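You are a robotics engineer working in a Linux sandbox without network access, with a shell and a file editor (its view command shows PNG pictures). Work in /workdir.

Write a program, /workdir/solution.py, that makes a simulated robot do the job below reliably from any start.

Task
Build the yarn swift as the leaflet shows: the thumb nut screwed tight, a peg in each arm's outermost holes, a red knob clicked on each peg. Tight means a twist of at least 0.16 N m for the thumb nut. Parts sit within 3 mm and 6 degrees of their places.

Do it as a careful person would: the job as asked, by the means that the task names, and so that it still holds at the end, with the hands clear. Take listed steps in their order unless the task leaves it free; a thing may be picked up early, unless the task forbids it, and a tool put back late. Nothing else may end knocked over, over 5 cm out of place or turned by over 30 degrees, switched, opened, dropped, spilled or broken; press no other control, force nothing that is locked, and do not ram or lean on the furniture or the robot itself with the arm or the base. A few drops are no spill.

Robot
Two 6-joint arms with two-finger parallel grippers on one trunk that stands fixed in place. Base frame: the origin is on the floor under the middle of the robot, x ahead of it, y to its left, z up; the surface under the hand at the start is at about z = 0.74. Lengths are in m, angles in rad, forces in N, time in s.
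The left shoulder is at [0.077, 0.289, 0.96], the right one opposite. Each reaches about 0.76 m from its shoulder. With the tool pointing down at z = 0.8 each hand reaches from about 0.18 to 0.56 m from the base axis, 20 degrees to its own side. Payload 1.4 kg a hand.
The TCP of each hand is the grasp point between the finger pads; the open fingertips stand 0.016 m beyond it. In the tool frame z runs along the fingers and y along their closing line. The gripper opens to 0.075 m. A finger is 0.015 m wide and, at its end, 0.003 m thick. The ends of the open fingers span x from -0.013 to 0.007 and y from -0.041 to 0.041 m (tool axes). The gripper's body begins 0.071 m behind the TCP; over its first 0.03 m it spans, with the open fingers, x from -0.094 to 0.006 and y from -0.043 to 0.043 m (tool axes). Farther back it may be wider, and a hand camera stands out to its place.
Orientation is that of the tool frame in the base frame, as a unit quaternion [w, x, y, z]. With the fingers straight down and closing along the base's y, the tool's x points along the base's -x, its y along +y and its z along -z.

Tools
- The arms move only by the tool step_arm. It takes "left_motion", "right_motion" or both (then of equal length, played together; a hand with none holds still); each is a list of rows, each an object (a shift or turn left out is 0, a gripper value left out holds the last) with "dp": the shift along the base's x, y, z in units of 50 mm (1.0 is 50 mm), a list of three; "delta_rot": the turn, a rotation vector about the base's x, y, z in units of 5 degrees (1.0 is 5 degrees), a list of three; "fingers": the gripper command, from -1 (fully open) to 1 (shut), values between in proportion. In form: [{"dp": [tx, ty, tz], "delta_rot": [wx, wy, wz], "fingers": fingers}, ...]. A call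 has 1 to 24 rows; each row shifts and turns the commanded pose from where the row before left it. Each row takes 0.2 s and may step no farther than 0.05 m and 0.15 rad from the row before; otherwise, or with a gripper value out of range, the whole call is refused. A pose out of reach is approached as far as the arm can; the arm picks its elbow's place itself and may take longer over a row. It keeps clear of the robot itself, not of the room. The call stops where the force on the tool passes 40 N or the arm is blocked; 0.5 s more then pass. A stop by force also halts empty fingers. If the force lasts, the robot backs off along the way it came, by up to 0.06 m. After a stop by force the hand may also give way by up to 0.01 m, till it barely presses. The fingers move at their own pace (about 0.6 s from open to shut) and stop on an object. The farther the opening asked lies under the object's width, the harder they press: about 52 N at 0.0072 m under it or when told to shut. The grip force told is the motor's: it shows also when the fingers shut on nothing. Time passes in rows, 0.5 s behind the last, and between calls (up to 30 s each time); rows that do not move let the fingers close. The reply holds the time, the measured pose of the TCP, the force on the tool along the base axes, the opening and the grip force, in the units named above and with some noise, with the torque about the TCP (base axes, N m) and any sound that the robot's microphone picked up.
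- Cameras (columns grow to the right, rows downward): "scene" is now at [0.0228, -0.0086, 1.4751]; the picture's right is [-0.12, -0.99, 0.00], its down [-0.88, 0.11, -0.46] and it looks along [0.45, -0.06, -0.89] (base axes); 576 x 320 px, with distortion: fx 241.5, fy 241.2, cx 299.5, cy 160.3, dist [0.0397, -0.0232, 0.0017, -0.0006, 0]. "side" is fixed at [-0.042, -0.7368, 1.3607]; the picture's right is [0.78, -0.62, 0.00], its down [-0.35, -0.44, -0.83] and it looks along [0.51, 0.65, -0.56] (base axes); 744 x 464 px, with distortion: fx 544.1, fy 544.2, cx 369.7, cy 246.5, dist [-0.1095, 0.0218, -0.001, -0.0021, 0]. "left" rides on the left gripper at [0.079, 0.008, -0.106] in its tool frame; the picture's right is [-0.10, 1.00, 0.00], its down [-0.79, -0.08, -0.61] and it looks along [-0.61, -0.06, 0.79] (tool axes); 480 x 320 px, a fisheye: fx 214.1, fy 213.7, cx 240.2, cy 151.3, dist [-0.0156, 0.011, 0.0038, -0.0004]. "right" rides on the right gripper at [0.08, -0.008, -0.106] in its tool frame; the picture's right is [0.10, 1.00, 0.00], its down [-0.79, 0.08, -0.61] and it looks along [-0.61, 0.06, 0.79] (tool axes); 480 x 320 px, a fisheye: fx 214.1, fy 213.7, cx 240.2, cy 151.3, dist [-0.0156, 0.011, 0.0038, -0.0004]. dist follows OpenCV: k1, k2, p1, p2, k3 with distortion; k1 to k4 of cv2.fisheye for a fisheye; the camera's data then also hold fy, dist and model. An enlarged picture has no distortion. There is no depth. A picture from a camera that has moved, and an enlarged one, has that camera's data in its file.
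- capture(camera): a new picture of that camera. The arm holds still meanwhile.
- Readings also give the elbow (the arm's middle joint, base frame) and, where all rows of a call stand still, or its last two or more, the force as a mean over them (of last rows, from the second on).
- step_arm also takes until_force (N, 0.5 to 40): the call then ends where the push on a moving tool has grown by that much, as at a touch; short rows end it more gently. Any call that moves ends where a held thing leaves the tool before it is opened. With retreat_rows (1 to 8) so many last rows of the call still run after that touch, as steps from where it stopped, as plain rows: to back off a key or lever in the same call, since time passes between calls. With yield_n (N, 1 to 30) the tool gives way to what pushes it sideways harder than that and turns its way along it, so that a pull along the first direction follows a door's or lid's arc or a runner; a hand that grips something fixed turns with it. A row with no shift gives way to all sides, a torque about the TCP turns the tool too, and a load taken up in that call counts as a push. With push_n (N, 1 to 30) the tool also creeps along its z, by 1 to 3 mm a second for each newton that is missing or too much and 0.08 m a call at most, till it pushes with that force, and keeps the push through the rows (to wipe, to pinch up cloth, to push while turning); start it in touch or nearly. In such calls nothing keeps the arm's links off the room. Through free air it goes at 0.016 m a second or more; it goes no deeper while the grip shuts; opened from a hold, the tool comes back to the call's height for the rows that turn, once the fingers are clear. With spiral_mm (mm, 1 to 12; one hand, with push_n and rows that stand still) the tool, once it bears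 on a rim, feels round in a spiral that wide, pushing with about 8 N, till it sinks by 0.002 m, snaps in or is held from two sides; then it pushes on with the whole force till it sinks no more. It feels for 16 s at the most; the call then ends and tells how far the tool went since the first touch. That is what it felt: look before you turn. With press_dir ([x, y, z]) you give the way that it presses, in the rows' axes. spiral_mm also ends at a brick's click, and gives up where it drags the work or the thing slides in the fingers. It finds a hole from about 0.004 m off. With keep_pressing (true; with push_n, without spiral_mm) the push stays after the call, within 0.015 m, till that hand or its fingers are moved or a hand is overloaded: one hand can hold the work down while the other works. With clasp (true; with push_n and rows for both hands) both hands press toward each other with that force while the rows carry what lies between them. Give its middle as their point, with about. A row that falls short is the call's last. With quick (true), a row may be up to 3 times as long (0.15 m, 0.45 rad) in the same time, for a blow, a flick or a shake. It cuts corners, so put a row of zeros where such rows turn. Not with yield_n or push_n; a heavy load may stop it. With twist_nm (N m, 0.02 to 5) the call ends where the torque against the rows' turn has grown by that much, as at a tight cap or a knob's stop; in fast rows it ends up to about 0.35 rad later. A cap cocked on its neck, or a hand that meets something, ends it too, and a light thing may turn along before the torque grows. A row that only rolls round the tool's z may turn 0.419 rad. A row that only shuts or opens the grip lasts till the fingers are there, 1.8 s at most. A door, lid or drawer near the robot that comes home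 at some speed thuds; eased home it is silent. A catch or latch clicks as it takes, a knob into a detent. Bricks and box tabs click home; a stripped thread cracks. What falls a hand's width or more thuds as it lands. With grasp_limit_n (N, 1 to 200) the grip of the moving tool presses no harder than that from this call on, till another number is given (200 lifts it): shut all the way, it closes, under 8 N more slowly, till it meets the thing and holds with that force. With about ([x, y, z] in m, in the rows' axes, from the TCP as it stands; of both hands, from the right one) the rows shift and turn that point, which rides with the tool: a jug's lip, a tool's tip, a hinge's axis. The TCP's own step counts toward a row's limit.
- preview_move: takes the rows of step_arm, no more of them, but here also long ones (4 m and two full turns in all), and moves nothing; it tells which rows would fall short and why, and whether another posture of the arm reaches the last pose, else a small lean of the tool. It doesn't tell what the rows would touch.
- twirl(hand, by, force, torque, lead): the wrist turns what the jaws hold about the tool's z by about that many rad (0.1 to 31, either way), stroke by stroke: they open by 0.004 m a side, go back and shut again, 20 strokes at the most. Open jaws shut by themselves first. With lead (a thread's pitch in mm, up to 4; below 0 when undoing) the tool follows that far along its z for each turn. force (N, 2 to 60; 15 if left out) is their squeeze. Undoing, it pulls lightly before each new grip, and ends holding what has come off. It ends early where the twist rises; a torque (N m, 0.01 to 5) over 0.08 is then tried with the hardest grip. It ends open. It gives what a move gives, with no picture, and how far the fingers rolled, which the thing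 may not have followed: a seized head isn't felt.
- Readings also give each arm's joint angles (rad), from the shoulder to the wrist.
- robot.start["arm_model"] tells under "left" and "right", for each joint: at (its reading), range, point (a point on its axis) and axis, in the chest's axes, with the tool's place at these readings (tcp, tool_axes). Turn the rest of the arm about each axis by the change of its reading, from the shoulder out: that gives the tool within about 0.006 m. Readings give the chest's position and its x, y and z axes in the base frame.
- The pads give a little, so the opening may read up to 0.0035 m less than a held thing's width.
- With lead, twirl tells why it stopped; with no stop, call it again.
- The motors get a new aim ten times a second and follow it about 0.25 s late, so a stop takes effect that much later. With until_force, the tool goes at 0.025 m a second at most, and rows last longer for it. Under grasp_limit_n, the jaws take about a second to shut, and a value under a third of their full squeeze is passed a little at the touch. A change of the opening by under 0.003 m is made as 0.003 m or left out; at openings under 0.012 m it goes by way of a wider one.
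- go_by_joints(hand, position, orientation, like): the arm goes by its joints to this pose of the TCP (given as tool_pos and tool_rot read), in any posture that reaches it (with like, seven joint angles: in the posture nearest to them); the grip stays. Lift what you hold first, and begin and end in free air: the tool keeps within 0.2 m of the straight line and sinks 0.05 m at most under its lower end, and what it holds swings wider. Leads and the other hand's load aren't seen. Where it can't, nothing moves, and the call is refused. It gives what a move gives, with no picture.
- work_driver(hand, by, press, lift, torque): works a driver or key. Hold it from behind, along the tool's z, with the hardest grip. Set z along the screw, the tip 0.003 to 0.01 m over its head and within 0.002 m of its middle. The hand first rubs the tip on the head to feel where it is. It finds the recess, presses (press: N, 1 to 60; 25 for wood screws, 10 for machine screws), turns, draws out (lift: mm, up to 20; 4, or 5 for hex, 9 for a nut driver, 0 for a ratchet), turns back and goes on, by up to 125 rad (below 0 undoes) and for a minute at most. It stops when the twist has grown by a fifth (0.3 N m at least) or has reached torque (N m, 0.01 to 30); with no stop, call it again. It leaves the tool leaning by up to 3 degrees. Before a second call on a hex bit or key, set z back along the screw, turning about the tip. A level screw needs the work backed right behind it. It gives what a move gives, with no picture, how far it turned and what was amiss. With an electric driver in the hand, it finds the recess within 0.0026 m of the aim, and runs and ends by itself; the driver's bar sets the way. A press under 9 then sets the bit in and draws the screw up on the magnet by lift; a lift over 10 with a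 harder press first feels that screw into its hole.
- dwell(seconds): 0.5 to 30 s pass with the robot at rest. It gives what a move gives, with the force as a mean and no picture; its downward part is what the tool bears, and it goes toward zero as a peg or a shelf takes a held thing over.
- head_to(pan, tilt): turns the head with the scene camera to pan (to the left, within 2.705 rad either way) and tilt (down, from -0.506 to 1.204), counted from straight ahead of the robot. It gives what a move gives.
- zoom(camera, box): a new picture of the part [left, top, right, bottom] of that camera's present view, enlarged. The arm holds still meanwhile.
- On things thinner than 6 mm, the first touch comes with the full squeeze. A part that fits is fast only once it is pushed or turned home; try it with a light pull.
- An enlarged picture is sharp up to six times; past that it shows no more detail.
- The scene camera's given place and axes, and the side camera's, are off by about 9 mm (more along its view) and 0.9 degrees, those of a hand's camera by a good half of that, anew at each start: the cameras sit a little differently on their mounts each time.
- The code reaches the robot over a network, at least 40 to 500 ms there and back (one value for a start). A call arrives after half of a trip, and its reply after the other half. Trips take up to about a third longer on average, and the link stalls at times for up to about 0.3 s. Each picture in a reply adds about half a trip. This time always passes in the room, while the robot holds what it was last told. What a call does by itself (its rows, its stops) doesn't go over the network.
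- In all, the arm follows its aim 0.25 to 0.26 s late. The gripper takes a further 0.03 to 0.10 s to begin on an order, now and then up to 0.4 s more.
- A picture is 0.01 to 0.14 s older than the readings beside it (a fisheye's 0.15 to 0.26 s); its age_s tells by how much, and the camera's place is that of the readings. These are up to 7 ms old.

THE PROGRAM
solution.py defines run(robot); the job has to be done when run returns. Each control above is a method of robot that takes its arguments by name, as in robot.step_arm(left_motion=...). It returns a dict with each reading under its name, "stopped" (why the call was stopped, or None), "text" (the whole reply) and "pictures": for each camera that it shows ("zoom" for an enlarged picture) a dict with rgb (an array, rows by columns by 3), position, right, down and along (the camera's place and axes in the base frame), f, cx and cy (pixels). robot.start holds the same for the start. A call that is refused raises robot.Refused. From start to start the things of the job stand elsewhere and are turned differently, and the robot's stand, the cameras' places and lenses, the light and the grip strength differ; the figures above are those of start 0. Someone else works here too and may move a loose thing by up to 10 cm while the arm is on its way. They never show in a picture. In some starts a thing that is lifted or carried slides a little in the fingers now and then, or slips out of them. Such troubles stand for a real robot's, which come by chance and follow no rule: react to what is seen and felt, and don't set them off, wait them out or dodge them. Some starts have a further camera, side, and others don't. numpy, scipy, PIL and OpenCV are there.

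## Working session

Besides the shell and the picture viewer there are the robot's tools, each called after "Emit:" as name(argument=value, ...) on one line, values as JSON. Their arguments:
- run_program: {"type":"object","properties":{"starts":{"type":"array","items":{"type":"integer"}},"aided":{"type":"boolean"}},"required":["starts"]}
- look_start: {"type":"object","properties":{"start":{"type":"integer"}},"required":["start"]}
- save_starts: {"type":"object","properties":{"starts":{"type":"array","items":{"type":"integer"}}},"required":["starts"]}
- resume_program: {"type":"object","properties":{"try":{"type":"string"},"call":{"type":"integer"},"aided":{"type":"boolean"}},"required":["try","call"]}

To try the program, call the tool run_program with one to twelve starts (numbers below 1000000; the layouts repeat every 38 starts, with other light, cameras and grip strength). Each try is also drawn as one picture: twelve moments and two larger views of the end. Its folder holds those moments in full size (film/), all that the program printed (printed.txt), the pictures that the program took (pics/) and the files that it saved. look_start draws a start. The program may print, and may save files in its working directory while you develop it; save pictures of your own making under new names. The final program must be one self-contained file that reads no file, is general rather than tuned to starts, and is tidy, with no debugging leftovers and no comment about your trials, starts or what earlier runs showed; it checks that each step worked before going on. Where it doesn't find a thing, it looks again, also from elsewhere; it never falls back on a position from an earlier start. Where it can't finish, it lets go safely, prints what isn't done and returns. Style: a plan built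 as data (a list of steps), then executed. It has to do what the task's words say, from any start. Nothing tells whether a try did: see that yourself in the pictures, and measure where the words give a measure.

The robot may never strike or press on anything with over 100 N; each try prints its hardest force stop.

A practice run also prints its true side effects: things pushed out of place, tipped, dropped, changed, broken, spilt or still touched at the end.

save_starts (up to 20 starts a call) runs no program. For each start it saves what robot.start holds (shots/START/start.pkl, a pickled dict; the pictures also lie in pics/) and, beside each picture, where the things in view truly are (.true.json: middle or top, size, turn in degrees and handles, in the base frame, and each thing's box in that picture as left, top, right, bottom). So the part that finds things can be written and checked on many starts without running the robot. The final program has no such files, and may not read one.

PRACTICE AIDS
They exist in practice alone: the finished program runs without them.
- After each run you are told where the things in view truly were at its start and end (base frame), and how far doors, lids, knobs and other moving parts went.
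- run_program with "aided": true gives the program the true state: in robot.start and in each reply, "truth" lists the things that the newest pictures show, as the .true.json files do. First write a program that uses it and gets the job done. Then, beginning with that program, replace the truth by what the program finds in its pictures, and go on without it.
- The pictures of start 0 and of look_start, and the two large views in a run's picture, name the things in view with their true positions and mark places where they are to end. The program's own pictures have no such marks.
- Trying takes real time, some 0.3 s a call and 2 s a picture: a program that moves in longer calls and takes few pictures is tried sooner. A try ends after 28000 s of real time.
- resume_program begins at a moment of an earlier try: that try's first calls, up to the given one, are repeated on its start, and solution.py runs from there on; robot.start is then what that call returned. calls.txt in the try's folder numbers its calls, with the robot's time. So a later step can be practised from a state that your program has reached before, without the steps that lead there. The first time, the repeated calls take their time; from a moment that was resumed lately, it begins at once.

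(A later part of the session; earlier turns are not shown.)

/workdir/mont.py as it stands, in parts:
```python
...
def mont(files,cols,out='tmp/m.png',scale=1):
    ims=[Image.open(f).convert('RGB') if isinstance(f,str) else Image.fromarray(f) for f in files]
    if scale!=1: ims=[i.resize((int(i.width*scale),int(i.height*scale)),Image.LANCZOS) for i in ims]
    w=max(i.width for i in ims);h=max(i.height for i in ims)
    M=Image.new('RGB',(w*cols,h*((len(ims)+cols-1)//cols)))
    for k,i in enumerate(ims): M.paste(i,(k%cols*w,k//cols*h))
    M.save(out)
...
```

```bash
cd /workdir; cat src/d_arm.py src/e_bench.py
```

```text
# --------------------------------------------------------------------------- the arms

FRICTION = np.array([7, 26, 18, 22, 18, 18]) * 1e-3      # how far a moving joint trails its aim
SCATTER = np.array([1.5, 4, 4, 3, 3, 4]) * 1e-3          # how much a joint's stop scatters
OPEN = 0.075


class Setback(Exception):
    """A step did not go as it should."""


class Chain:
    """The six joints of one arm."""

    def __init__(self, model, chest):
        used = [k for k, (low, high) in enumerate(model["range"]) if high > low]
        self.home = np.array(model["at"])[used]
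        self.low, self.high = np.array(model["range"])[used].T
        self.points = apply(chest, np.array(model["point"])[used])
        self.axes = unit(np.array(model["axis"])[used] @ chest[:3, :3].T)
        self.tool = chest @ pose(model["tcp"], squared(np.array(model["tool_axes"]).T))
        upper, fore = unit(np.diff(self.points[1:4], axis=0))
        self.low[2] = self.home[2] - np.arccos(upper @ fore) + 0.1

    def forward(self, q):
        """Tool poses and Jacobians for rows of joint angles."""
        q = np.atleast_2d(q)
        T = np.tile(np.eye(4), (len(q), 1, 1))
        axes, points = np.zeros((2, len(q), 6, 3))
        for k, (axis, point) in enumerate(zip(self.axes, self.points)):
            axes[:, k], points[:, k] = T[:, :3, :3] @ axis, T[:, :3, :3] @ point + T[:, :3, 3]
            step = np.tile(np.eye(4), (len(q), 1, 1))
            step[:, :3, :3] = Rotation.from_rotvec((q[:, k:k + 1] - self.home[k]) * axis).as_matrix()
            step[:, :3, 3] = point - step[:, :3, :3] @ point
            T = T @ step
        T = T @ self.tool
        J = np.concatenate([np.cross(axes, T[:, None, :3, 3] - points), axes], 2)
        return T, J.transpose(0, 2, 1)

    def solve(self, goals, seed=None, offset=0.0):
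        """Readings for tool poses, and how far each stays from its limits (-1: no reach)."""
        goals = np.reshape(goals, (-1, 4, 4))
        q = np.tile(self.home if seed is None else seed, (len(goals), 1))
        if seed is None:
            q[:, 0] += (self.bearing(goals[:, :3, 3]) - self.bearing(self.points[3])) * self.axes[0, 2]
            q[:, 5] = 0
        for _ in range(25):
            T, J = self.forward(q + offset)
            error = pose_errors(goals, T)
            if np.abs(error).max() < 2e-5:
                break
            Jt = J.transpose(0, 2, 1)
            step = (Jt @ np.linalg.solve(J @ Jt + 2e-5 * np.eye(6), error[..., None]))[..., 0]
            q = np.clip(q + step / np.maximum(1, np.abs(step).max(1, keepdims=True) / 0.5),
                        self.low, self.high)
        margin = np.minimum(q - self.low, self.high - q).min(1)
        return q, np.where(np.abs(error).max(1) < 1e-3, margin, -1.0)

    def bearing(self, points):
        away = np.asarray(points)[..., :2] - self.points[0, :2]
        return np.arctan2(away[..., 1], away[..., 0])


class Arm:
    """One arm: its readings, what they are off by, and moves that allow for friction.

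    Joint angles are always those that are read; poses are always true ones.
    """

    def __init__(self, robot, hand):
        start = robot.start
        chest = pose(start["chest position"], squared(np.array(start["chest axes"]).T))
        self.robot, self.hand, self.chain = robot, hand, Chain(start["arm_model"][hand], chest)
        self.q, self.load, self.lag = self.chain.home, None, np.array([-FRICTION, FRICTION])
        self.error = np.zeros(12)
        self.doubt = np.diag(np.r_[0.02, 0.02, 0.03, [0.05] * 3, 0.012, 0.012, 0.004, [0.01] * 3] ** 2)
        self.note(start)
        self.aim, self.adrift, self.looked = self.q.copy(), False, None
        self.lens = View(start["pictures"][hand])
        self.mount = inv(self.reading) @ self.lens.T

    def note(self, reply):
        w, *xyz = reply[self.hand + "_tool_rot"]
        self.reading = pose(reply[self.hand + "_tool_pos"], Rotation.from_quat([*xyz, w]).as_matrix())
        self.q = self.chain.solve(self.reading, self.q)[0][0]
        self.opening, self.force = reply[self.hand + "_opening"], reply[self.hand + "_force"]
        self.reply = reply
        return reply

    def forward(self, q):
        T, J = self.chain.forward(q + self.error[:6])
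        return nudged(T, self.error[6:]), J

    def solve(self, goals, seed=None):
        return self.chain.solve(nudged(np.reshape(goals, (-1, 4, 4)), -self.error[6:]), seed,
                                self.error[:6])

    @property
    def T(self):
        return self.forward(self.q)[0][0]

    def correct(self, T):
        """Shares what the tool is seen to be off by between the joints and a local remainder."""
        moved = 0 if self.looked is None else min(1.0, np.abs(self.q - self.looked).max())
        self.doubt[6:, 6:] += spread(0.5 + 2 * moved, 0.1 + 0.4 * moved)
        poses, J = self.forward(self.q)
        H = np.c_[J[0], np.eye(6)]
        gain = self.doubt @ H.T @ np.linalg.inv(H @ self.doubt @ H.T)
        self.doubt -= gain @ H @ self.doubt
        for _ in range(2):
            self.error += gain @ pose_errors(T[None], self.T[None])[0]
        self.looked = self.q.copy()

    def rows(self, aims, grip=None):
        """Rows that take the commanded pose through these joint angles."""
        poses = self.chain.forward(np.vstack([self.aim, aims]))[0]
        rows = []
        for step in pose_errors(poses[1:], poses[:-1]):
            count = int(max(np.linalg.norm(step[:3]) / 0.049, np.linalg.norm(step[3:]) / 0.148)) + 1
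            row = {"dp": (step[:3] / count / 0.05).tolist(),
                   "delta_rot": (step[3:] / count / (5 * DEG)).tolist()}
            if grip is not None:
                row["fingers"] = float(np.clip(1 - 2 * grip / OPEN, -1, 1))
            rows += [row] * count
        return rows

    def send(self, aims, grip=None, **options):
        rows = self.rows(aims, grip)
        self.aim = np.array(aims[-1])
        for first in range(0, len(rows), 24):
            reply = self.note(self.robot.step_arm(
                **{self.hand + "_motion": rows[first:first + 24]}, **options))
            if reply["stopped"] or any(key.startswith(self.hand + " hand out") for key in reply):
                self.aim, self.adrift = self.q.copy(), True
                break
        return reply

    def follow(self, path, grip=None, free=True, **options):
        """Goes through joint angles, each joint aimed ahead by what its friction takes.

        After a move in free air, what is left over goes into the next moves' allowance.
        """
        last, way, aims = self.q.copy(), np.zeros(6, int), []
        for q in path:
            moves = np.abs(q - last) > 1e-3
            way[moves], last[moves] = np.sign(q - last)[moves], q[moves]
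            aims.append(last + np.choose(way + 1, [self.lag[0], self.lag.mean(0), self.lag[1]]))
        adrift, self.adrift = self.adrift, False
        reply = self.send(aims + aims[-1:] * 2, grip, **options)
        if free and not self.adrift:
            if adrift:
                self.aim += self.q - last
            else:
                share = np.array([(way < 0) * 0.7 + (way > 0) * 0.3, (way > 0) * 0.7 + (way < 0) * 0.3])
                self.lag += share * np.clip(last - self.q, -0.03, 0.03)
        self.adrift |= adrift and not free
        return reply

    def line(self, *goals, pace=0.03):
        """Joint angles along straight lines through tool poses."""
        poses = [self.T]
        for goal in goals:
            T, error = poses[-1], pose_errors(goal[None], poses[-1][None])[0]
            count = int(max(np.linalg.norm(error[:3]), 0.3 * np.linalg.norm(error[3:])) / pace) + 1
            poses += [nudged(T, error * t / count) for t in range(1, count + 1)]
        q, margin = self.solve(poses[1:], self.q)
        if margin.min() < 0:
            raise Setback(f"the {self.hand} hand does not reach that far")
        return q

    def sweep(self, *corners, pace=0.04):
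        """Joint angles, a row's length apart, along straight lines through the corners."""
        path = [self.q]
        for corner in corners:
            q = path[-1]
            poses = self.chain.forward(q + np.linspace(0, 1, 9)[:, None] * (corner - q))[0]
            steps = pose_errors(poses[1:], poses[:-1])
            count = int(8 * max(np.linalg.norm(steps[:, :3], axis=1).max(),
                                0.29 * np.linalg.norm(steps[:, 3:], axis=1).max()) / pace) + 1
            path += [q + (corner - q) * t / count for t in range(1, count + 1)]
        return np.array(path[1:])

    def move(self, *goals, pace=0.03, **options):
        return self.follow(self.line(*goals, pace=pace), **options)

    def grip(self, opening, **options):
        return self.send([self.aim], opening, **options)

    def trim(self, goal, point, slack, rounds=6):
        """Nudges those joints that best bring a point of the tool to its place at the goal.

        slack holds, as rows, shifts and turns of about the size that may be left over.
        Gives what is left over in those units.
        """
        weight, at = np.linalg.inv(slack).T, pose(point)
        for attempt in range(rounds + 1):
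            T, J = (a[0] for a in self.forward(self.q))
            J[:3] += np.cross(J[3:].T, T[:3, :3] @ point).T
            A, error = weight @ J, weight @ pose_errors((goal @ at)[None], (T @ at)[None])[0]
            if np.abs(error).max() < 1 or attempt == rounds:
                return np.abs(error).max()
            choices = []
            for chosen in map(np.array, itertools.product((False, True), repeat=6)):
                if chosen.any():
                    step = np.zeros(6)
                    step[chosen] = np.linalg.lstsq(A[:, chosen], error, rcond=None)[0]
                    choices.append((((error - A @ step) ** 2).sum() + 0.5 * np.abs(step / 0.05).sum()
                                    + ((A * SCATTER)[:, chosen] ** 2).sum(), step))
            self.follow([self.q + min(choices, key=lambda choice: choice[0])[1]])


# --------------------------------------------------------------------------- looking

ON_TOP = spread([4, 4, 0.2], [0.1, 0.1, 3])              # how a thing on a level top may differ
IN_HAND = spread([2, 0.5, 2], [0.7, 3, 0.7])             # and one between the fingers


def zoom_box(lens, P, magnify):
    """The part of a camera's view around a point given in its axes."""
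    half = np.full(2, lens.size[1] / 2) if lens.fisheye else lens.size / 2
    half = half / magnify
    middle = np.clip(lens.project(P), half, lens.size - half)
    return [int(round(v)) for v in (*(middle - half), *(middle + half))]


class Bench:
    """What is known of the things on the table, and the ways to look at them."""

    def __init__(self, robot):
        self.robot = robot
        self.arms = {hand: Arm(robot, hand) for hand in ("left", "right")}
        self.bodies = []

    def all(self, kind):
        return [body for body in self.bodies if body.kind == kind]

    def one(self, kind):
        return self.all(kind)[0]

    def shoot(self, arm, close=None, magnify=2.0, wide=True):
        """Takes the hand camera's whole view and one enlarged around a point in the room."""
        views = []
        if wide:
            views.append(View(self.robot.capture(camera=arm.hand)["pictures"][arm.hand]))
        if close is not None:
            part = zoom_box(arm.lens, apply(inv(arm.T @ arm.mount), close), magnify)
            views.append(View(self.robot.zoom(camera=arm.hand, box=part)["pictures"]["zoom"]))
        moved = 4 if arm.looked is None else min(1.0, np.abs(arm.q - arm.looked).max())
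        cov = spread(1 + 4 * moved, 0.3 + 1.5 * moved)
        return Sight(views, arm.T @ arm.mount, cov, arm.mount)

    def around(self, arm):
        return self.bodies + [gripper(arm.opening)] + ([arm.load] if arm.load else [])

    def orient(self, arm, sight):
        """Finds where the camera stands from the room's edges in its whole view."""
        bodies, guess = self.around(arm), sight.C
        sight.aim(bodies, max(2 * np.sqrt(sight.cov[3, 3]), 2 * DEG) if arm.looked is not None else 10 * DEG)
        return Sight.fit(sight, bodies, reaches=(9, 6, 4), only=self.bodies, start=guess)

    def look(self, arm, close=None, free=(), wide=True, magnify=2.0):
        """Fits the hand's pose and that of the free bodies to new pictures of its camera."""
        sight = self.shoot(arm, close, magnify, wide)
        if wide and np.abs(arm.q - arm.looked).max() > 0.15:
            self.orient(arm, sight)
        bodies = self.around(arm)
        if arm.load in free:
            arm.load.cov = carry_over(IN_HAND, arm.load.T)
        sight.fit(bodies, free, (7, 5, 4, 3, 3), only=[b for b in bodies if b.kind != "gripper"])
        arm.correct(sight.C @ inv(arm.mount))
        return sight

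    def calibrate(self, arm):
        """Finds how the camera sits on its hand, from the fingers in its view."""
        sight = self.shoot(arm, apply(arm.T, [0, 0, -0.005]), 1.6)
        self.orient(arm, sight)
        hand = gripper(arm.opening)
        shifts = np.arange(-16, 17, 2) * MM
        sight.seek(hand, self.bodies + [hand], [pose((x, y, 0)) for x in shifts for y in shifts])
        sight.fit(self.bodies + [hand], [hand], (8, 6, 4, 3, 2), camera=False, only=[hand])
        if hand.support < 0.5:
            raise Setback(f"the {arm.hand} camera does not show its fingers")
        arm.mount = inv(hand.T) @ arm.mount
        arm.correct(sight.C @ inv(arm.mount))
        return sight, hand
```

```bash
cd /workdir; cat src/f_hands.py; cat x_common.py; cat kit.py; cat mk.py
```

```text
# --------------------------------------------------------------------------- choosing grasps

PADS = np.array([-1, 0, 9]) * MM                          # the middle of the pads, in the tool's axes
DOWN = np.diag([-1.0, 1.0, -1.0])
RAISE = np.array([0, -1, 0, 1, 0, 0])                     # lifts the tool and leaves its lean
PARK = {"left": (0.26, 0.42, 1.0), "right": (0.26, -0.42, 1.0)}
# kind: width between the fingers, height of the fingertips over the part's underside
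GRIPS = {"cross foot": (0.030, 0.003), "lower arm": (0.030, 0.003), "upper arm": (0.030, 0.003),
         "spacer": (0.040, 0.003), "washer": (0.034, -0.003), "nut": (0.027, 0.004),
         "peg": (0.014, 0.045), "knob": (0.024, 0.0025)}
GAPE, HOVER = 0.016, 0.05                                 # room round a part, and over it for a look
BARS = ("cross foot", "lower arm", "upper arm")


def grasp(kind, yaw, pitch, along=0.0):
    """The tool's pose in a part's frame; a pitch above zero leans the wrist back."""
    height = GRIPS[kind][1] + 0.007 * (np.cos(pitch) + abs(np.sin(pitch)))
    return (flat(0, 0, height, yaw) @ pose(X * along, turn(-Y * pitch) @ DOWN) @ pose(-PADS))


def strain(arm, poses):
    """How awkward each tool pose is for an arm; inf where it is out of reach."""
    q, margin = arm.solve(poses)
    room = np.minimum(q - arm.chain.low, arm.chain.high - q)
    cost = 0.1 * q[:, 5] ** 2 + (0.05 / np.maximum(room, 0.01)).sum(1) + 0.3 / np.maximum(room[:, 2], 0.01)
    return np.where((margin > 0.06) & (room[:, 2] > 0.33), cost, np.inf)


def spins(kind):
    """The turns about its own z that leave a part looking the same."""
    return [flat(0, 0, 0, yaw) for yaw in np.arange(-180, 180, 180 if kind in BARS else 15) * DEG]


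def grasps(kind):
    """Ways to hold a kind of part, each with a cost."""
    if kind not in BARS:
        return [(0.002 * (pitch - 10) ** 2, grasp(kind, 0, pitch * DEG)) for pitch in range(-20, 46, 8)]
    offsets = (25, 35, -25, -35, -45) if kind == "lower arm" else (28, 38, -38, -48)
    return [(0.002 * pitch ** 2 + 0.02 * abs(along) + (along < 0), grasp(kind, 0, pitch * DEG, along * MM))
            for pitch in range(-8, 33, 8) for along in offsets]


class Hands(Bench):
    """Getting about without touching anything."""

    def hand_solids(self, opening, load=None):
        solids = gripper(opening).solids + SHAPES["camera"]
        return solids + ([s.moved(load.T) for s in load.solids] if load else [])

    def room(self, arm, *but, hands=True):
        """What an arm has to keep off."""
        things = [b for b in self.bodies if b not in but]
        things += [Body("platform", pose()), Body("leaflet", self.one("board").T)]
        for other in self.arms.values():
            if hands and other is not arm:
                things.append(Body("gripper", other.T))
                things[-1].solids = self.hand_solids(other.opening, other.load)
        return Room(things)

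    def travel(self, arm, goal, grip=None):
        """Goes to a tool pose by a way that is lifted just enough to clear everything."""
        q, margin = arm.solve(goal)
        if margin[0] < 0:
            raise Setback(f"the {arm.hand} hand does not reach that far")
        solids, room = self.hand_solids(max(arm.opening, grip or 0), arm.load), self.room(arm)
        ends = np.array([arm.q, q[0]])
        poses, J = arm.forward(ends)
        heights, rates = poses[:, 2, 3], J[:, 2] @ RAISE
        allowed = np.array([room.gap(solids, T) - 0.002 for T in poses])
        best = (-np.inf,)
        for level in np.arange(heights.min(), heights.max() + 0.2, 0.02):
            high = ends + np.outer(np.maximum(level - heights, 0) / rates, RAISE)
            if (high < arm.chain.low).any() or (high > arm.chain.high).any():
                continue
            corners = [c for c, end in zip(high, ends) if np.abs(c - end).max() > 1e-3] + [ends[1]]
            short = 0.0
            for T in arm.forward(arm.sweep(*corners, pace=0.015))[0]:
                away = np.linalg.norm(poses[:, :3, 3] - T[:3, 3], axis=1)
                need = min(0.018, *(allowed + 0.2 * np.maximum(away - 0.03, 0)))
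                short = min(short, room.gap(solids, T, need) - need)
                if short <= best[0]:
                    break
            best = max(best, (short, corners), key=lambda way: way[0])
            if short == 0:
                break
        if best[0] < -0.008:
            raise Setback(f"the {arm.hand} hand finds no clear way")
        arm.follow(arm.sweep(*best[1]), grip)

    def park(self, arm):
        place = np.array(PARK[arm.hand])
        if np.linalg.norm(arm.T[:3, 3] - place) > 0.04:
            self.travel(arm, pose(place, turn(Z * arm.chain.bearing(place)) @ DOWN))

    def options(self, arm, poses, costs, rise):
        """Tool poses that an arm reaches, also when risen by so much, easiest first."""
        poses = np.array(poses)
        costs = costs + strain(arm, poses) + strain(arm, nudged(poses, np.r_[Z * rise, 0, 0, 0]))
        return [(costs[k], poses[k]) for k in np.argsort(costs) if np.isfinite(costs[k])]

    def first_clear(self, options, opening, rise, room):
        solids = self.hand_solids(opening)
        for cost, T in options:
            if all(room.gap(solids, shifted(T, Z * rise * t), 0.002) > 0.0012
                   for t in (0, 0.25, 0.6, 1)):
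                return cost, T
        return np.inf, None

    def pick_options(self, arm, part, G):
        rolls = np.array([0, 5, -5, 10, -10, 14, -14, 18, -18] if part.kind in BARS else [0])
        poses = [part.T @ spin @ pose(Z * 0.02 * abs(np.sin(roll * DEG)), turn(X * roll * DEG)) @ G
                 for spin in spins(part.kind) for roll in rolls]
        return self.options(arm, poses, np.tile(0.01 * rolls ** 2, len(spins(part.kind))), HOVER)

    def choose(self, arms, part, seats, entry):
        """The easiest arm, grasp, tool pose at the part and pose of the part among the seats.

        seats holds (cost, pose) pairs; the part comes down on them from the height entry.
        """
        width, room, found = GRIPS[part.kind][0], self.room(None, part, hands=False), []
        places = [seat @ spin for _, seat in seats for spin in spins(part.kind)]
        costs = np.repeat([cost for cost, _ in seats], len(spins(part.kind)))
        for arm, (cost, G) in itertools.product(arms, grasps(part.kind)):
            puts = self.options(arm, [place @ G for place in places], costs, entry + 0.015)
            picks = puts and self.pick_options(arm, part, G)
            if picks:
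                found.append((cost + picks[0][0] + puts[0][0], cost, arm, G, picks, puts))
        best = (np.inf,)
        for least, cost, arm, G, picks, puts in sorted(found, key=lambda f: f[0]):
            if least >= best[0]:
                break
            put_cost, put = self.first_clear(puts, width + 0.01, entry, room)
            pick_cost, at = self.first_clear(picks * (put is not None), width + GAPE, HOVER, room)
            if cost + put_cost + pick_cost < best[0]:
                best = (cost + put_cost + pick_cost, arm, G, at, put @ inv(G))
        if len(best) == 1:
            raise Setback(f"no hand can take the {part.kind} to its place")
        return best[1:]
def pick(b,arm,part,G,lift=.03):
    w=GRIPS[part.kind][0]
    b.travel(arm,shifted(part.T@G,Z*.05),w+.018)
    b.look(arm,part.p+Z*.01,[part])
    arm.move(shifted(part.T@G,Z*.004),pace=.015); n=len(b.robot.log); e=err(part.T@G,arm.T); arm.trim(part.T@G,np.zeros(3),np.diag([2*MM]*2+[1.5*MM]+[1.5*DEG]*3),4)
    print(' pick',part.kind,e,'->',err(part.T@G,arm.T),len(b.robot.log)-n)
    x=arm.grip(0); o=arm.opening
    b.bodies.remove(part); part.T=inv(arm.T)@part.T; part.carried=True; arm.load=part
    arm.move(shifted(arm.T,Z*lift),pace=.015); print(' grip',o,arm.opening,x[arm.hand+'_gripper_force'],sounds(arm.reply))
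def mate(b,arm,base,seat,entry,zpt=0.0,depth=.006):
    part=arm.load; P=lambda h: shifted(base.T@seat,Z*h)@inv(part.T)
    b.travel(arm,P(entry+.02))
    for k in range(3):
        b.look(arm,apply(arm.T@part.T,[0,0,0]),[part,base])
        q=arm.solve(P(entry),arm.q)[0][0]; J=arm.forward(q)[1][0][:,1]; per=-1/J[2]
        goal=arm.forward(q-np.eye(6)[1]*per*.005)[0][0]
        slack=np.diag([.6*MM,.6*MM,0,DEG,DEG,DEG]); slack[2]=J*per*.0025
        pt=apply(part.T,[0,0,zpt]); e0=err(goal@pose(pt),arm.T@pose(pt)); n0=len(b.robot.log)
        w=arm.trim(goal,pt,slack); print('  err',e0,'->',err(goal@pose(pt),arm.T@pose(pt)),'%.1f'%w,len(b.robot.log)-n0)
        if k and len(b.robot.log)==n0: break
    def st(tag): print(tag,'part rel seat',fmt(inv(base.T@seat)@arm.T@part.T),arm.force,sounds(arm.reply))
    h=(inv(base.T@seat)@arm.T@part.T)[2,3]-entry
    arm.follow([arm.q+np.eye(6)[1]*per*(h+depth)*t for t in (.33,.66,1)],free=False); st('entered?')
    return st,P
def release(b,arm,up=.04):
    part=arm.load; part.T=arm.T@part.T; part.carried=False; arm.load=None; part.cov=ON_TOP
    x=arm.grip(arm.opening+.012); arm.move(shifted(arm.T,Z*up)); print(' released',sounds(x),sounds(arm.reply)); return part
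def rel_yaw(base,yaw): return yaw-yaw_of(base.T)
def fetch(b,arms,kind,base,seat,entry):
    p=b.one(kind); arm,G,at,put=b.choose([b.arms[h] for h in arms],p,[(0,base.T@seat)],entry)
    for o in b.arms.values():
        if o is not arm: b.park(o)
    p.T=at@inv(G); pick(b,arm,p,G); return arm,p,inv(base.T)@put
def part_on(b,kind,base,z,yaw,entry,zpt=0):
    arm,p,seat=fetch(b,['left','right'],kind,base,flat(0,0,z,yaw*DEG),entry)
    st,P=mate(b,arm,base,seat,entry,zpt)
    arm.move(P(.012),P(-.004),pace=.01,free=False); st('-4')
    release(b,arm,entry+.012); x=b.robot.capture(camera=arm.hand); print([tr(x,n) for n in ('swift foot','cross foot','swift spacer','thrust washer','swift arm')])
    return p,seat
def tru(b,x,names=('thumb nut','swift foot','swift arm')):
    return ' '.join(str([(*np.round(np.array(t['centre'])*1000).astype(int).tolist(),int(t['yaw']),t['tilt']) for t in x['truth'] if t['name']==n]) for n in names).replace(' ','')
import pickle,time
np.set_printoptions(precision=2, suppress=True, linewidth=200)
class Rec:
    def __init__(s,robot): s.r=robot; s.start=robot.start; s.Refused=robot.Refused; s.log=[]
    def __getattr__(s,n):
        if n.startswith('__') or n=='r': raise AttributeError(n)
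        def f(**k):
            r=getattr(s.r,n)(**k); s.log.append((n,k,r)); return r
        return f
    def save(s): pickle.dump((s.start,s.log),open('log.pkl','wb'))
def down(p,yaw=0,pitch=0): return pose(p,turn(Z*yaw*DEG)@turn(-Y*pitch*DEG)@np.diag([-1.,1,-1]))
def err(goal,T): return pose_errors(goal[None],T[None])[0]*np.r_[[1000]*3,[57.3]*3]
def truth_bodies(truth):
    out=[]; seen=set()
    w=[t for t in truth if t['name']=='thrust washer'][0]['centre']; o=np.array([w[0]+.01,w[1]-.19,.749])
    for t in truth:
        if 'yaw' not in t or (t['name'],tuple(t['centre'])) in seen: continue
        seen.add((t['name'],tuple(t['centre'])))
        c=np.array(t['centre']); n=t['name']; yaw=t['yaw']*DEG
        k={'cross foot':'cross foot','swift spacer':'spacer','thrust washer':'washer','thumb nut':'nut','swift peg':'peg','peg knob':'knob'}.get(n)
        if n=='swift arm': k='upper arm' if t['tilt']>90 else 'lower arm'
        if not k: continue
        R=turn(Z*yaw)
        if 5<t['tilt']<170:
            d=c-o; out_=np.array([-1.,0,0]) if d[0]<-140 else np.array([1.,0,0]) if d[0]>160 else np.array([0,np.sign(d[1]),0])
            out_=np.array([-1.,0,0]) if d[0]<-.14 else np.array([1.,0,0]) if d[0]>.16 else out_
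            if t['tilt']>80: out_=heading(yaw)
            R=turn(np.cross(Z,out_)*t['tilt']*DEG)@turn(Z*np.arctan2(out_[1],out_[0]))
        out.append(Body(k,pose(c-R[:,2]*t['size'][2]/2,R),spread([3,3,.5],[.3,.3,3])))
    return [Body('board',flat(*o)),Body('foot',flat(*o,-45*DEG),spread([3,3,.5],[.3,.3,3]))]+out
def overlay(s,bodies,k=0,scale=2,reach=3,crop=None,step=4):
    v=s.views[k]; im=cv2.resize(v.rgb.astype(np.uint8),None,fx=scale,fy=scale,interpolation=cv2.INTER_CUBIC)
    o=Outline(v,s.place(bodies),None,step)
    if len(o.P):
        off,ok=o.measure(v,reach)
        for uv,d,f in zip(o.uv,off,ok):
            u,w=((uv+0.5)*scale-0.5).round().astype(int)
            im[max(w-(scale>1),0):w+1,max(u-(scale>1),0):u+1]=(0,0,255) if f and abs(d)<1.3 else (255,0,255)
    if crop: im=im[crop[1]*scale:crop[3]*scale,crop[0]*scale:crop[2]*scale]
    return im
def fmt(T): d=untwist(T); return '%s mm %s deg'%(np.round(d[:3]*1000,1),np.round(d[3:]/DEG,2))
from PIL import Image
NPIC=[0]
def show(sight,bodies,tag=''):
    ims=[overlay(sight,bodies,k,1,step=4) for k in range(len(sight.views))]
    H=max(i.shape[0] for i in ims); im=np.hstack([np.pad(i,((0,H-i.shape[0]),(0,0),(0,0))) for i in ims])
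    NPIC[0]+=1; Image.fromarray(im).save('o%02d_%s.png'%(NPIC[0],tag))
def tr(r,name): return [(np.round(np.array(t['centre'])*1000),t['yaw'],t['tilt']) for t in r.get('truth',[]) if t['name']==name]
import io
class _P(pickle.Pickler):
    def persistent_id(s,o):
        if isinstance(o,Rec): return 'ROBOT'
        if isinstance(o,type) and globals().get(o.__name__) is o and o.__module__ not in ('builtins',) and not o.__module__.startswith(('numpy','scipy')): return o.__name__
def checkpoint(b,tag):
    n=BASE[0]+len(b.robot.log); f=open('state_%d.pkl'%n,'wb')
    for a in b.arms.values(): a.reply={k:v for k,v in a.reply.items() if k not in('pictures',)}
    _P(f).dump(b); print('== checkpoint',tag,'call',n)
BASE=[0]
def restore(r,run,n):
    import glob
    class U(pickle.Unpickler):
        def persistent_load(s,i): return r if i=='ROBOT' else globals()[i]
    BASE[0]=n; return U(open(glob.glob('/workdir/runs/%03d_*/state_%d.pkl'%(run,n))[0],'rb')).load()
VERBOSE=[1]
_look=Bench.look
def _look2(b,arm,close=None,free=(),*a,**k):
    old=[x.T.copy() for x in free]; T0=arm.T; s=_look(b,arm,close,free,*a,**k); show(s,b.around(arm),'c%d'%(BASE[0]+len(b.robot.log)))
    if VERBOSE[0]: print(' o%d'%NPIC[0],'hand',np.round(err(arm.T,T0),1),*['| %s %s %.2f/%d'%(x.kind,np.round(untwist(inv(o)@x.T)*np.r_[[1000]*3,[57.3]*3],1),x.support,x.seen) for x,o in zip(free,old)])
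    return s
Bench.look=_look2
def sounds(reply): return [l for l in reply['text'].split('\n') if not any(l.startswith(p) for p in('time_s','left_','right_','chest','head pan','left joints allow','right joints allow','truth'))]
def scene_truth(b):
    r=b.robot
    for a in b.arms.values(): a.follow(a.sweep(a.solve(down(PARK[a.hand],np.degrees(a.chain.bearing(PARK[a.hand]))))[0][0]))
    r.head_to(pan=-0.05,tilt=1.0); x=r.capture(camera='scene'); b.bodies=truth_bodies(x['truth'])
    for k in b.bodies: k.cov=ON_TOP
"""python3 mk.py [exp.py] -> solution.py = src/* (+ devkit + experiment)"""
import sys,glob
s=''.join(open(f).read() for f in sorted(glob.glob('/workdir/src/[a-z]_*.py')))
if len(sys.argv)>1: s+='\n\n'+open('/workdir/kit.py').read()+'\n\n'+open(sys.argv[1]).read().replace("exec(open('/workdir/x_common.py').read())",open('/workdir/x_common.py').read())
open('/workdir/solution.py','w').write(s)
compile(s,'solution.py','exec')
```

```bash
cd /workdir; cat dev.py; cat t8.py; cat t9.py; cat e5.py; cat last.sh; cat mont.py
```

```text
import glob,pickle,time,json
for _f in sorted(glob.glob('/workdir/src/[a-z]_*.py')): exec(compile(open(_f).read(),_f,'exec'))
from mont import mont
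from ld import load
np.set_printoptions(precision=2, suppress=True, linewidth=200)
def q2T(d,h):
    q=d[h+'_tool_rot']; return pose(d[h+'_tool_pos'],Rotation.from_quat([*q[1:],q[0]]).as_matrix())
exec(open('/workdir/kit.py').read())
def all_truth(s):
    th={}
    for f in glob.glob(f'shots/{s}/pics/*.true.json'):
        for t in json.load(open(f))['things']:
            if 'centre' in t: th[(t['name'],tuple(t['centre']))]=t
    return list(th.values())
exec(open('dev.py').read())
import os; os.chdir('tmp')
st,l=pickle.load(open('../runs/016_start15/log.pkl','rb'))
for i in range(112,124):
    n,k,r=l[i-1]; print(i,n,tr(r,'swift foot'),tr(r,'swift arm'))
class Rp:
    def __init__(s,l,i): s.l=l; s.i=i; s.log=[]
    def __getattr__(s,n):
        def f(**k):
            a,_,r=s.l[s.i]; s.i+=1; assert a==n,(a,n); return r
        return f
r=Rp(l,111)
b=restore(r,16,111)
exec(open('../x_common.py').read()); exec(open('../e3.py').read().split('def run')[0])
R=b.arms['right']
base=b.one('lower arm')
arm,p,seat=fetch(b,['left','right'],'upper arm',base,flat(0,0,0,90*DEG),.023)
goal=shifted(base.T@seat,Z*.043)@inv(p.T)
def fol(path,*a,**k):
    solids=b.hand_solids(arm.opening,arm.load)
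    last=arm.q
    for q in path:
      for t in (.5,1):
        T=arm.forward(last+(q-last)*t)[0][0]; print(T[:3,3]*1000,apply(T@p.T,[[-.18,0,0],[.18,0,0]])*1000 .__float__(),[round(clearance(solids,T,[x])*1000) for x in (b.one('foot'),base)]) if t==1 else print('   ',[round(clearance(solids,T,[x])*1000) for x in (b.one('foot'),base)])
      last=q
arm.follow=fol
np.set_printoptions(precision=0)
b.travel(arm,goal)
exec(open('dev.py').read())
import collections
S=collections.defaultdict(list)
def stats(pic,B,tag):
    v=View(pic); s=Sight([v],v.T,spread(9,1)); s.aim(B,3*DEG); 
    if s.fit(B)<.45: return
    u,w=np.meshgrid(np.arange(v.size[0]),np.arange(v.size[1])); uv=np.c_[u.ravel(),w.ravel()]
    d,st,ow=cast(s.place(B),v.rays(uv)); f=v.features.reshape(-1,3)
    lab=(st*100+ow+1).reshape(u.shape).astype(np.float32); core=(cv2.erode(lab,np.ones((3,3)))==cv2.dilate(lab,np.ones((3,3)))).ravel()
    green=(f[:,0]<-.08)&(f[:,1]<0)&(st==0); mat=np.median(f[green],0); S['MAT'].append(mat); S['matsd'].append(f[green&core].std(0))
    for i,b in enumerate(B[1:],1):
        k=core&(ow==i)&(st==b.solids[0].stuff)
        if k.sum()>5 and b.support>.4: S[b.kind].append(np.median(f[k],0)-mat)
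        elif k.sum()>30: print(tag,b.kind,round(b.support,2),end='; ')
        k=(ow==i)&(st==STUFF.index('hole'))&core
        if k.sum()>3: S['hole '+b.kind].append(np.median(f[k],0)-mat)
    P=s.ground(v,uv,.74)-B[0].p; k=(ow==0)&(st==1)&(abs(P[:,1])<.46)&(P[:,0]>-.18)&(P[:,0]<.19); S['table'].append(np.median(f[k],0)-mat)
for s in (0,3,6,7,8,19):
    st,l=pickle.load(open(f'runs/026_start{s}/log.pkl','rb')); B=truth_bodies(all_truth(s))
    for n,k,r in l:
        if n=='zoom' and k['camera']=='scene': stats(r['pictures']['zoom'],B,s)
print()
for s in range(20): stats(pickle.load(open(f'shots/{s}/start.pkl','rb'))['pictures']['side'],truth_bodies(all_truth(s)),s)
print()
for k,v in S.items(): print(k,len(v),np.median(v,0),np.std(v,0),np.min(v,0),np.max(v,0))
print({k:(PALETTE[i]-PALETTE[0]).round(2).tolist() for i,k in enumerate(STUFF)})
def run(robot):
    r=Rec(robot); b=Hands(r); L,R=b.arms['left'],b.arms['right']; rng=np.random.default_rng(1); out=[]
    try:
        for a,y in((L,.36),(R,-.38)): a.follow(a.sweep(a.solve(down((.25,y,1.02),np.degrees(a.chain.bearing((.25,y,1)))))[0][0]))
        a=R
        while len(out)<350:
            p=np.array([rng.uniform(.16,.27),rng.uniform(-.52,.1),rng.choice([.765,.765,.8,.85])]); 
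            T=pose(p,turn(Y*rng.uniform(-15,40)*DEG)@turn(X*rng.uniform(-20,20)*DEG)@turn(Z*(a.chain.bearing(p)+rng.uniform(-110,110)*DEG))@DOWN)
            q,m=a.solve(T); 
            if m[0]<.06: continue
            hi=shifted(T,np.array([.1,0,.06])); qh,m=a.solve(hi)
            if m[0]<.03: continue
            P=a.chain.forward(np.array([a.aim,(a.aim+qh[0])/2,qh[0],q[0]]))[0]
            rows=[{'dp':(e[:3]/.05).tolist(),'delta_rot':(e[3:]/5/DEG).tolist(),'fingers':0} for e in pose_errors(P[1:],P[:-1])]
            x=robot.preview_move(right_motion=rows); out.append((T,q[0],x['text']))
            if len(out)<4: print(x['text'][:600])
        pickle.dump(out,open('prev.pkl','wb'))
    finally: r.save()
#!/bin/bash
cd /workdir; date; d=$(ls -d runs/*|tail -1); cut -c1-${1:-250} $d/printed.txt | tail -n ${2:-200}
import sys,numpy as np
from PIL import Image
def mont(files,cols,out='tmp/m.png',scale=1):
    ims=[Image.open(f).convert('RGB') if isinstance(f,str) else Image.fromarray(f) for f in files]
    if scale!=1: ims=[i.resize((int(i.width*scale),int(i.height*scale)),Image.LANCZOS) for i in ims]
    w=max(i.width for i in ims);h=max(i.height for i in ims)
    M=Image.new('RGB',(w*cols,h*((len(ims)+cols-1)//cols)))
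    for k,i in enumerate(ims): M.paste(i,(k%cols*w,k//cols*h))
    M.save(out)
if __name__=='__main__':
    d=sys.argv[1]; import glob
    mont([glob.glob(f'{d}/pics/{int(n):03d}_*.png')[0] for n in sys.argv[4:]],int(sys.argv[2]),scale=float(sys.argv[3]))
```

View /workdir/start0/pics/000_scene.png

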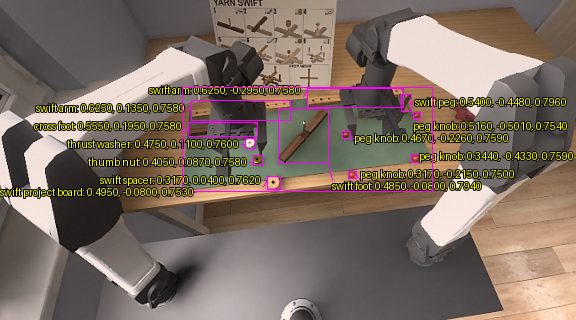

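```bash
cd /workdir; ls runs; ls runs/026_start0 runs/026_start0/pics; cat runs/026_start0/calls.txt; ls runs/027*; cat runs/027*/printed.txt | head -30
```

```text
002_start0
003_start0
004_start7
005_start7
006_start7
007_start7
008_start7
009_start7
010_start7
011_start7
012_start7
013_start15
014_start15
015_start18
016_start15
017_start15
018_start15
019_start15
020_start15
021_start15
022_start15
023_start15
024_start15
025_start15
026_start0
026_start19
026_start3
026_start6
026_start7
026_start8
027_start19
runs/026_start0:
calls.txt
film
film.png
log.pkl
pics
printed.txt
solution.py

runs/026_start0/pics:
000_left.json
000_left.png
000_right.json
000_right.png
000_scene.json
000_scene.png
000_side.json
000_side.png
005_scene.json
005_scene.png
006_zoom.json
006_zoom.png
007_zoom.json
007_zoom.png
009_left.json
009_left.png
010_zoom.json
010_zoom.png
013_right.json
013_right.png
014_zoom.json
014_zoom.png
1 2.8 s step_arm
2 5.0 s step_arm
3 6.2 s head_to
4 6.3 s capture
5 6.4 s zoom
6 6.6 s zoom
7 10.0 s step_arm
8 10.1 s capture
9 10.2 s zoom
10 13.9 s step_arm
11 14.0 s capture
12 14.2 s zoom
calls.txt
film
film.png
log.pkl
pics
prev.pkl
printed.txt
solution.py
every row is in reach
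right hand would fall short: row 3 (row 3: the arm would meet the robot's body; short by 0.007 m and 0.0 rad; no clear posture reaches the last pose from here; it does with the tool turned by [-0.017, 0.262, 0.0] rad about the base axes)
right hand would fall short: row 3 (row 3: the arm would meet the robot's body; short by 0.005 m and 0.0 rad; no clear posture reaches the last pose from here)
```

```bash
cd /workdir; python3 - <<'E'
from mont import mont
fs=[]
for s in (0,6,7,19):
    fs+=[f'runs/026_start{s}/pics/005_scene.png',f'runs/026_start{s}/pics/006_zoom.png',f'runs/026_start{s}/pics/007_zoom.png']
mont(fs,3,'tmp/m.png')
fs=[]
for s in (0,7,19):
    fs+=[f'runs/026_start{s}/pics/{n}.png' for n in ('009_left','010_zoom','013_right','014_zoom')]
mont(fs,4,'tmp/m2.png',0.9)
E
sed -n '/^def run/,$p' runs/026_start0/solution.py
```

```text
def run(robot):
    r=Rec(robot); b=Hands(r); L,R=b.arms['left'],b.arms['right']
    try:
        for a,y in((L,.36),(R,-.38)): a.follow(a.sweep(a.solve(down((.25,y,1.02),np.degrees(a.chain.bearing((.25,y,1)))))[0][0]))
        r.head_to(pan=-0.05,tilt=1.0); x=r.capture(camera='scene'); v=View(x['pictures']['scene']); b.bodies=truth_bodies(x['truth']+robot.start['truth']); o=b.bodies[0].p
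        for dy in(.23,-.23): r.zoom(camera='scene',box=zoom_box(v,apply(inv(v.T),o+[0,dy,0]),2.6))
        for a,s in((L,1),(R,-1)):
            a.follow(a.sweep(a.solve(down((max(.3,o[0]-.1),o[1]+s*.22,.93),s*-70))[0][0])); b.shoot(a,apply(a.T,[0,0,-.005]),1.6)
    finally: r.save()Traceback (most recent call last):
  File "<stdin>", line 5, in <module>
  File "/workdir/mont.py", line 4, in mont
    ims=[Image.open(f).convert('RGB') if isinstance(f,str) else Image.fromarray(f) for f in files]
         ~~~~~~~~~~^^^
    fp = builtins.open(filename, "rb")
FileNotFoundError: [Errno 2] No such file or directory: 'runs/026_start6/pics/005_scene.png'
```

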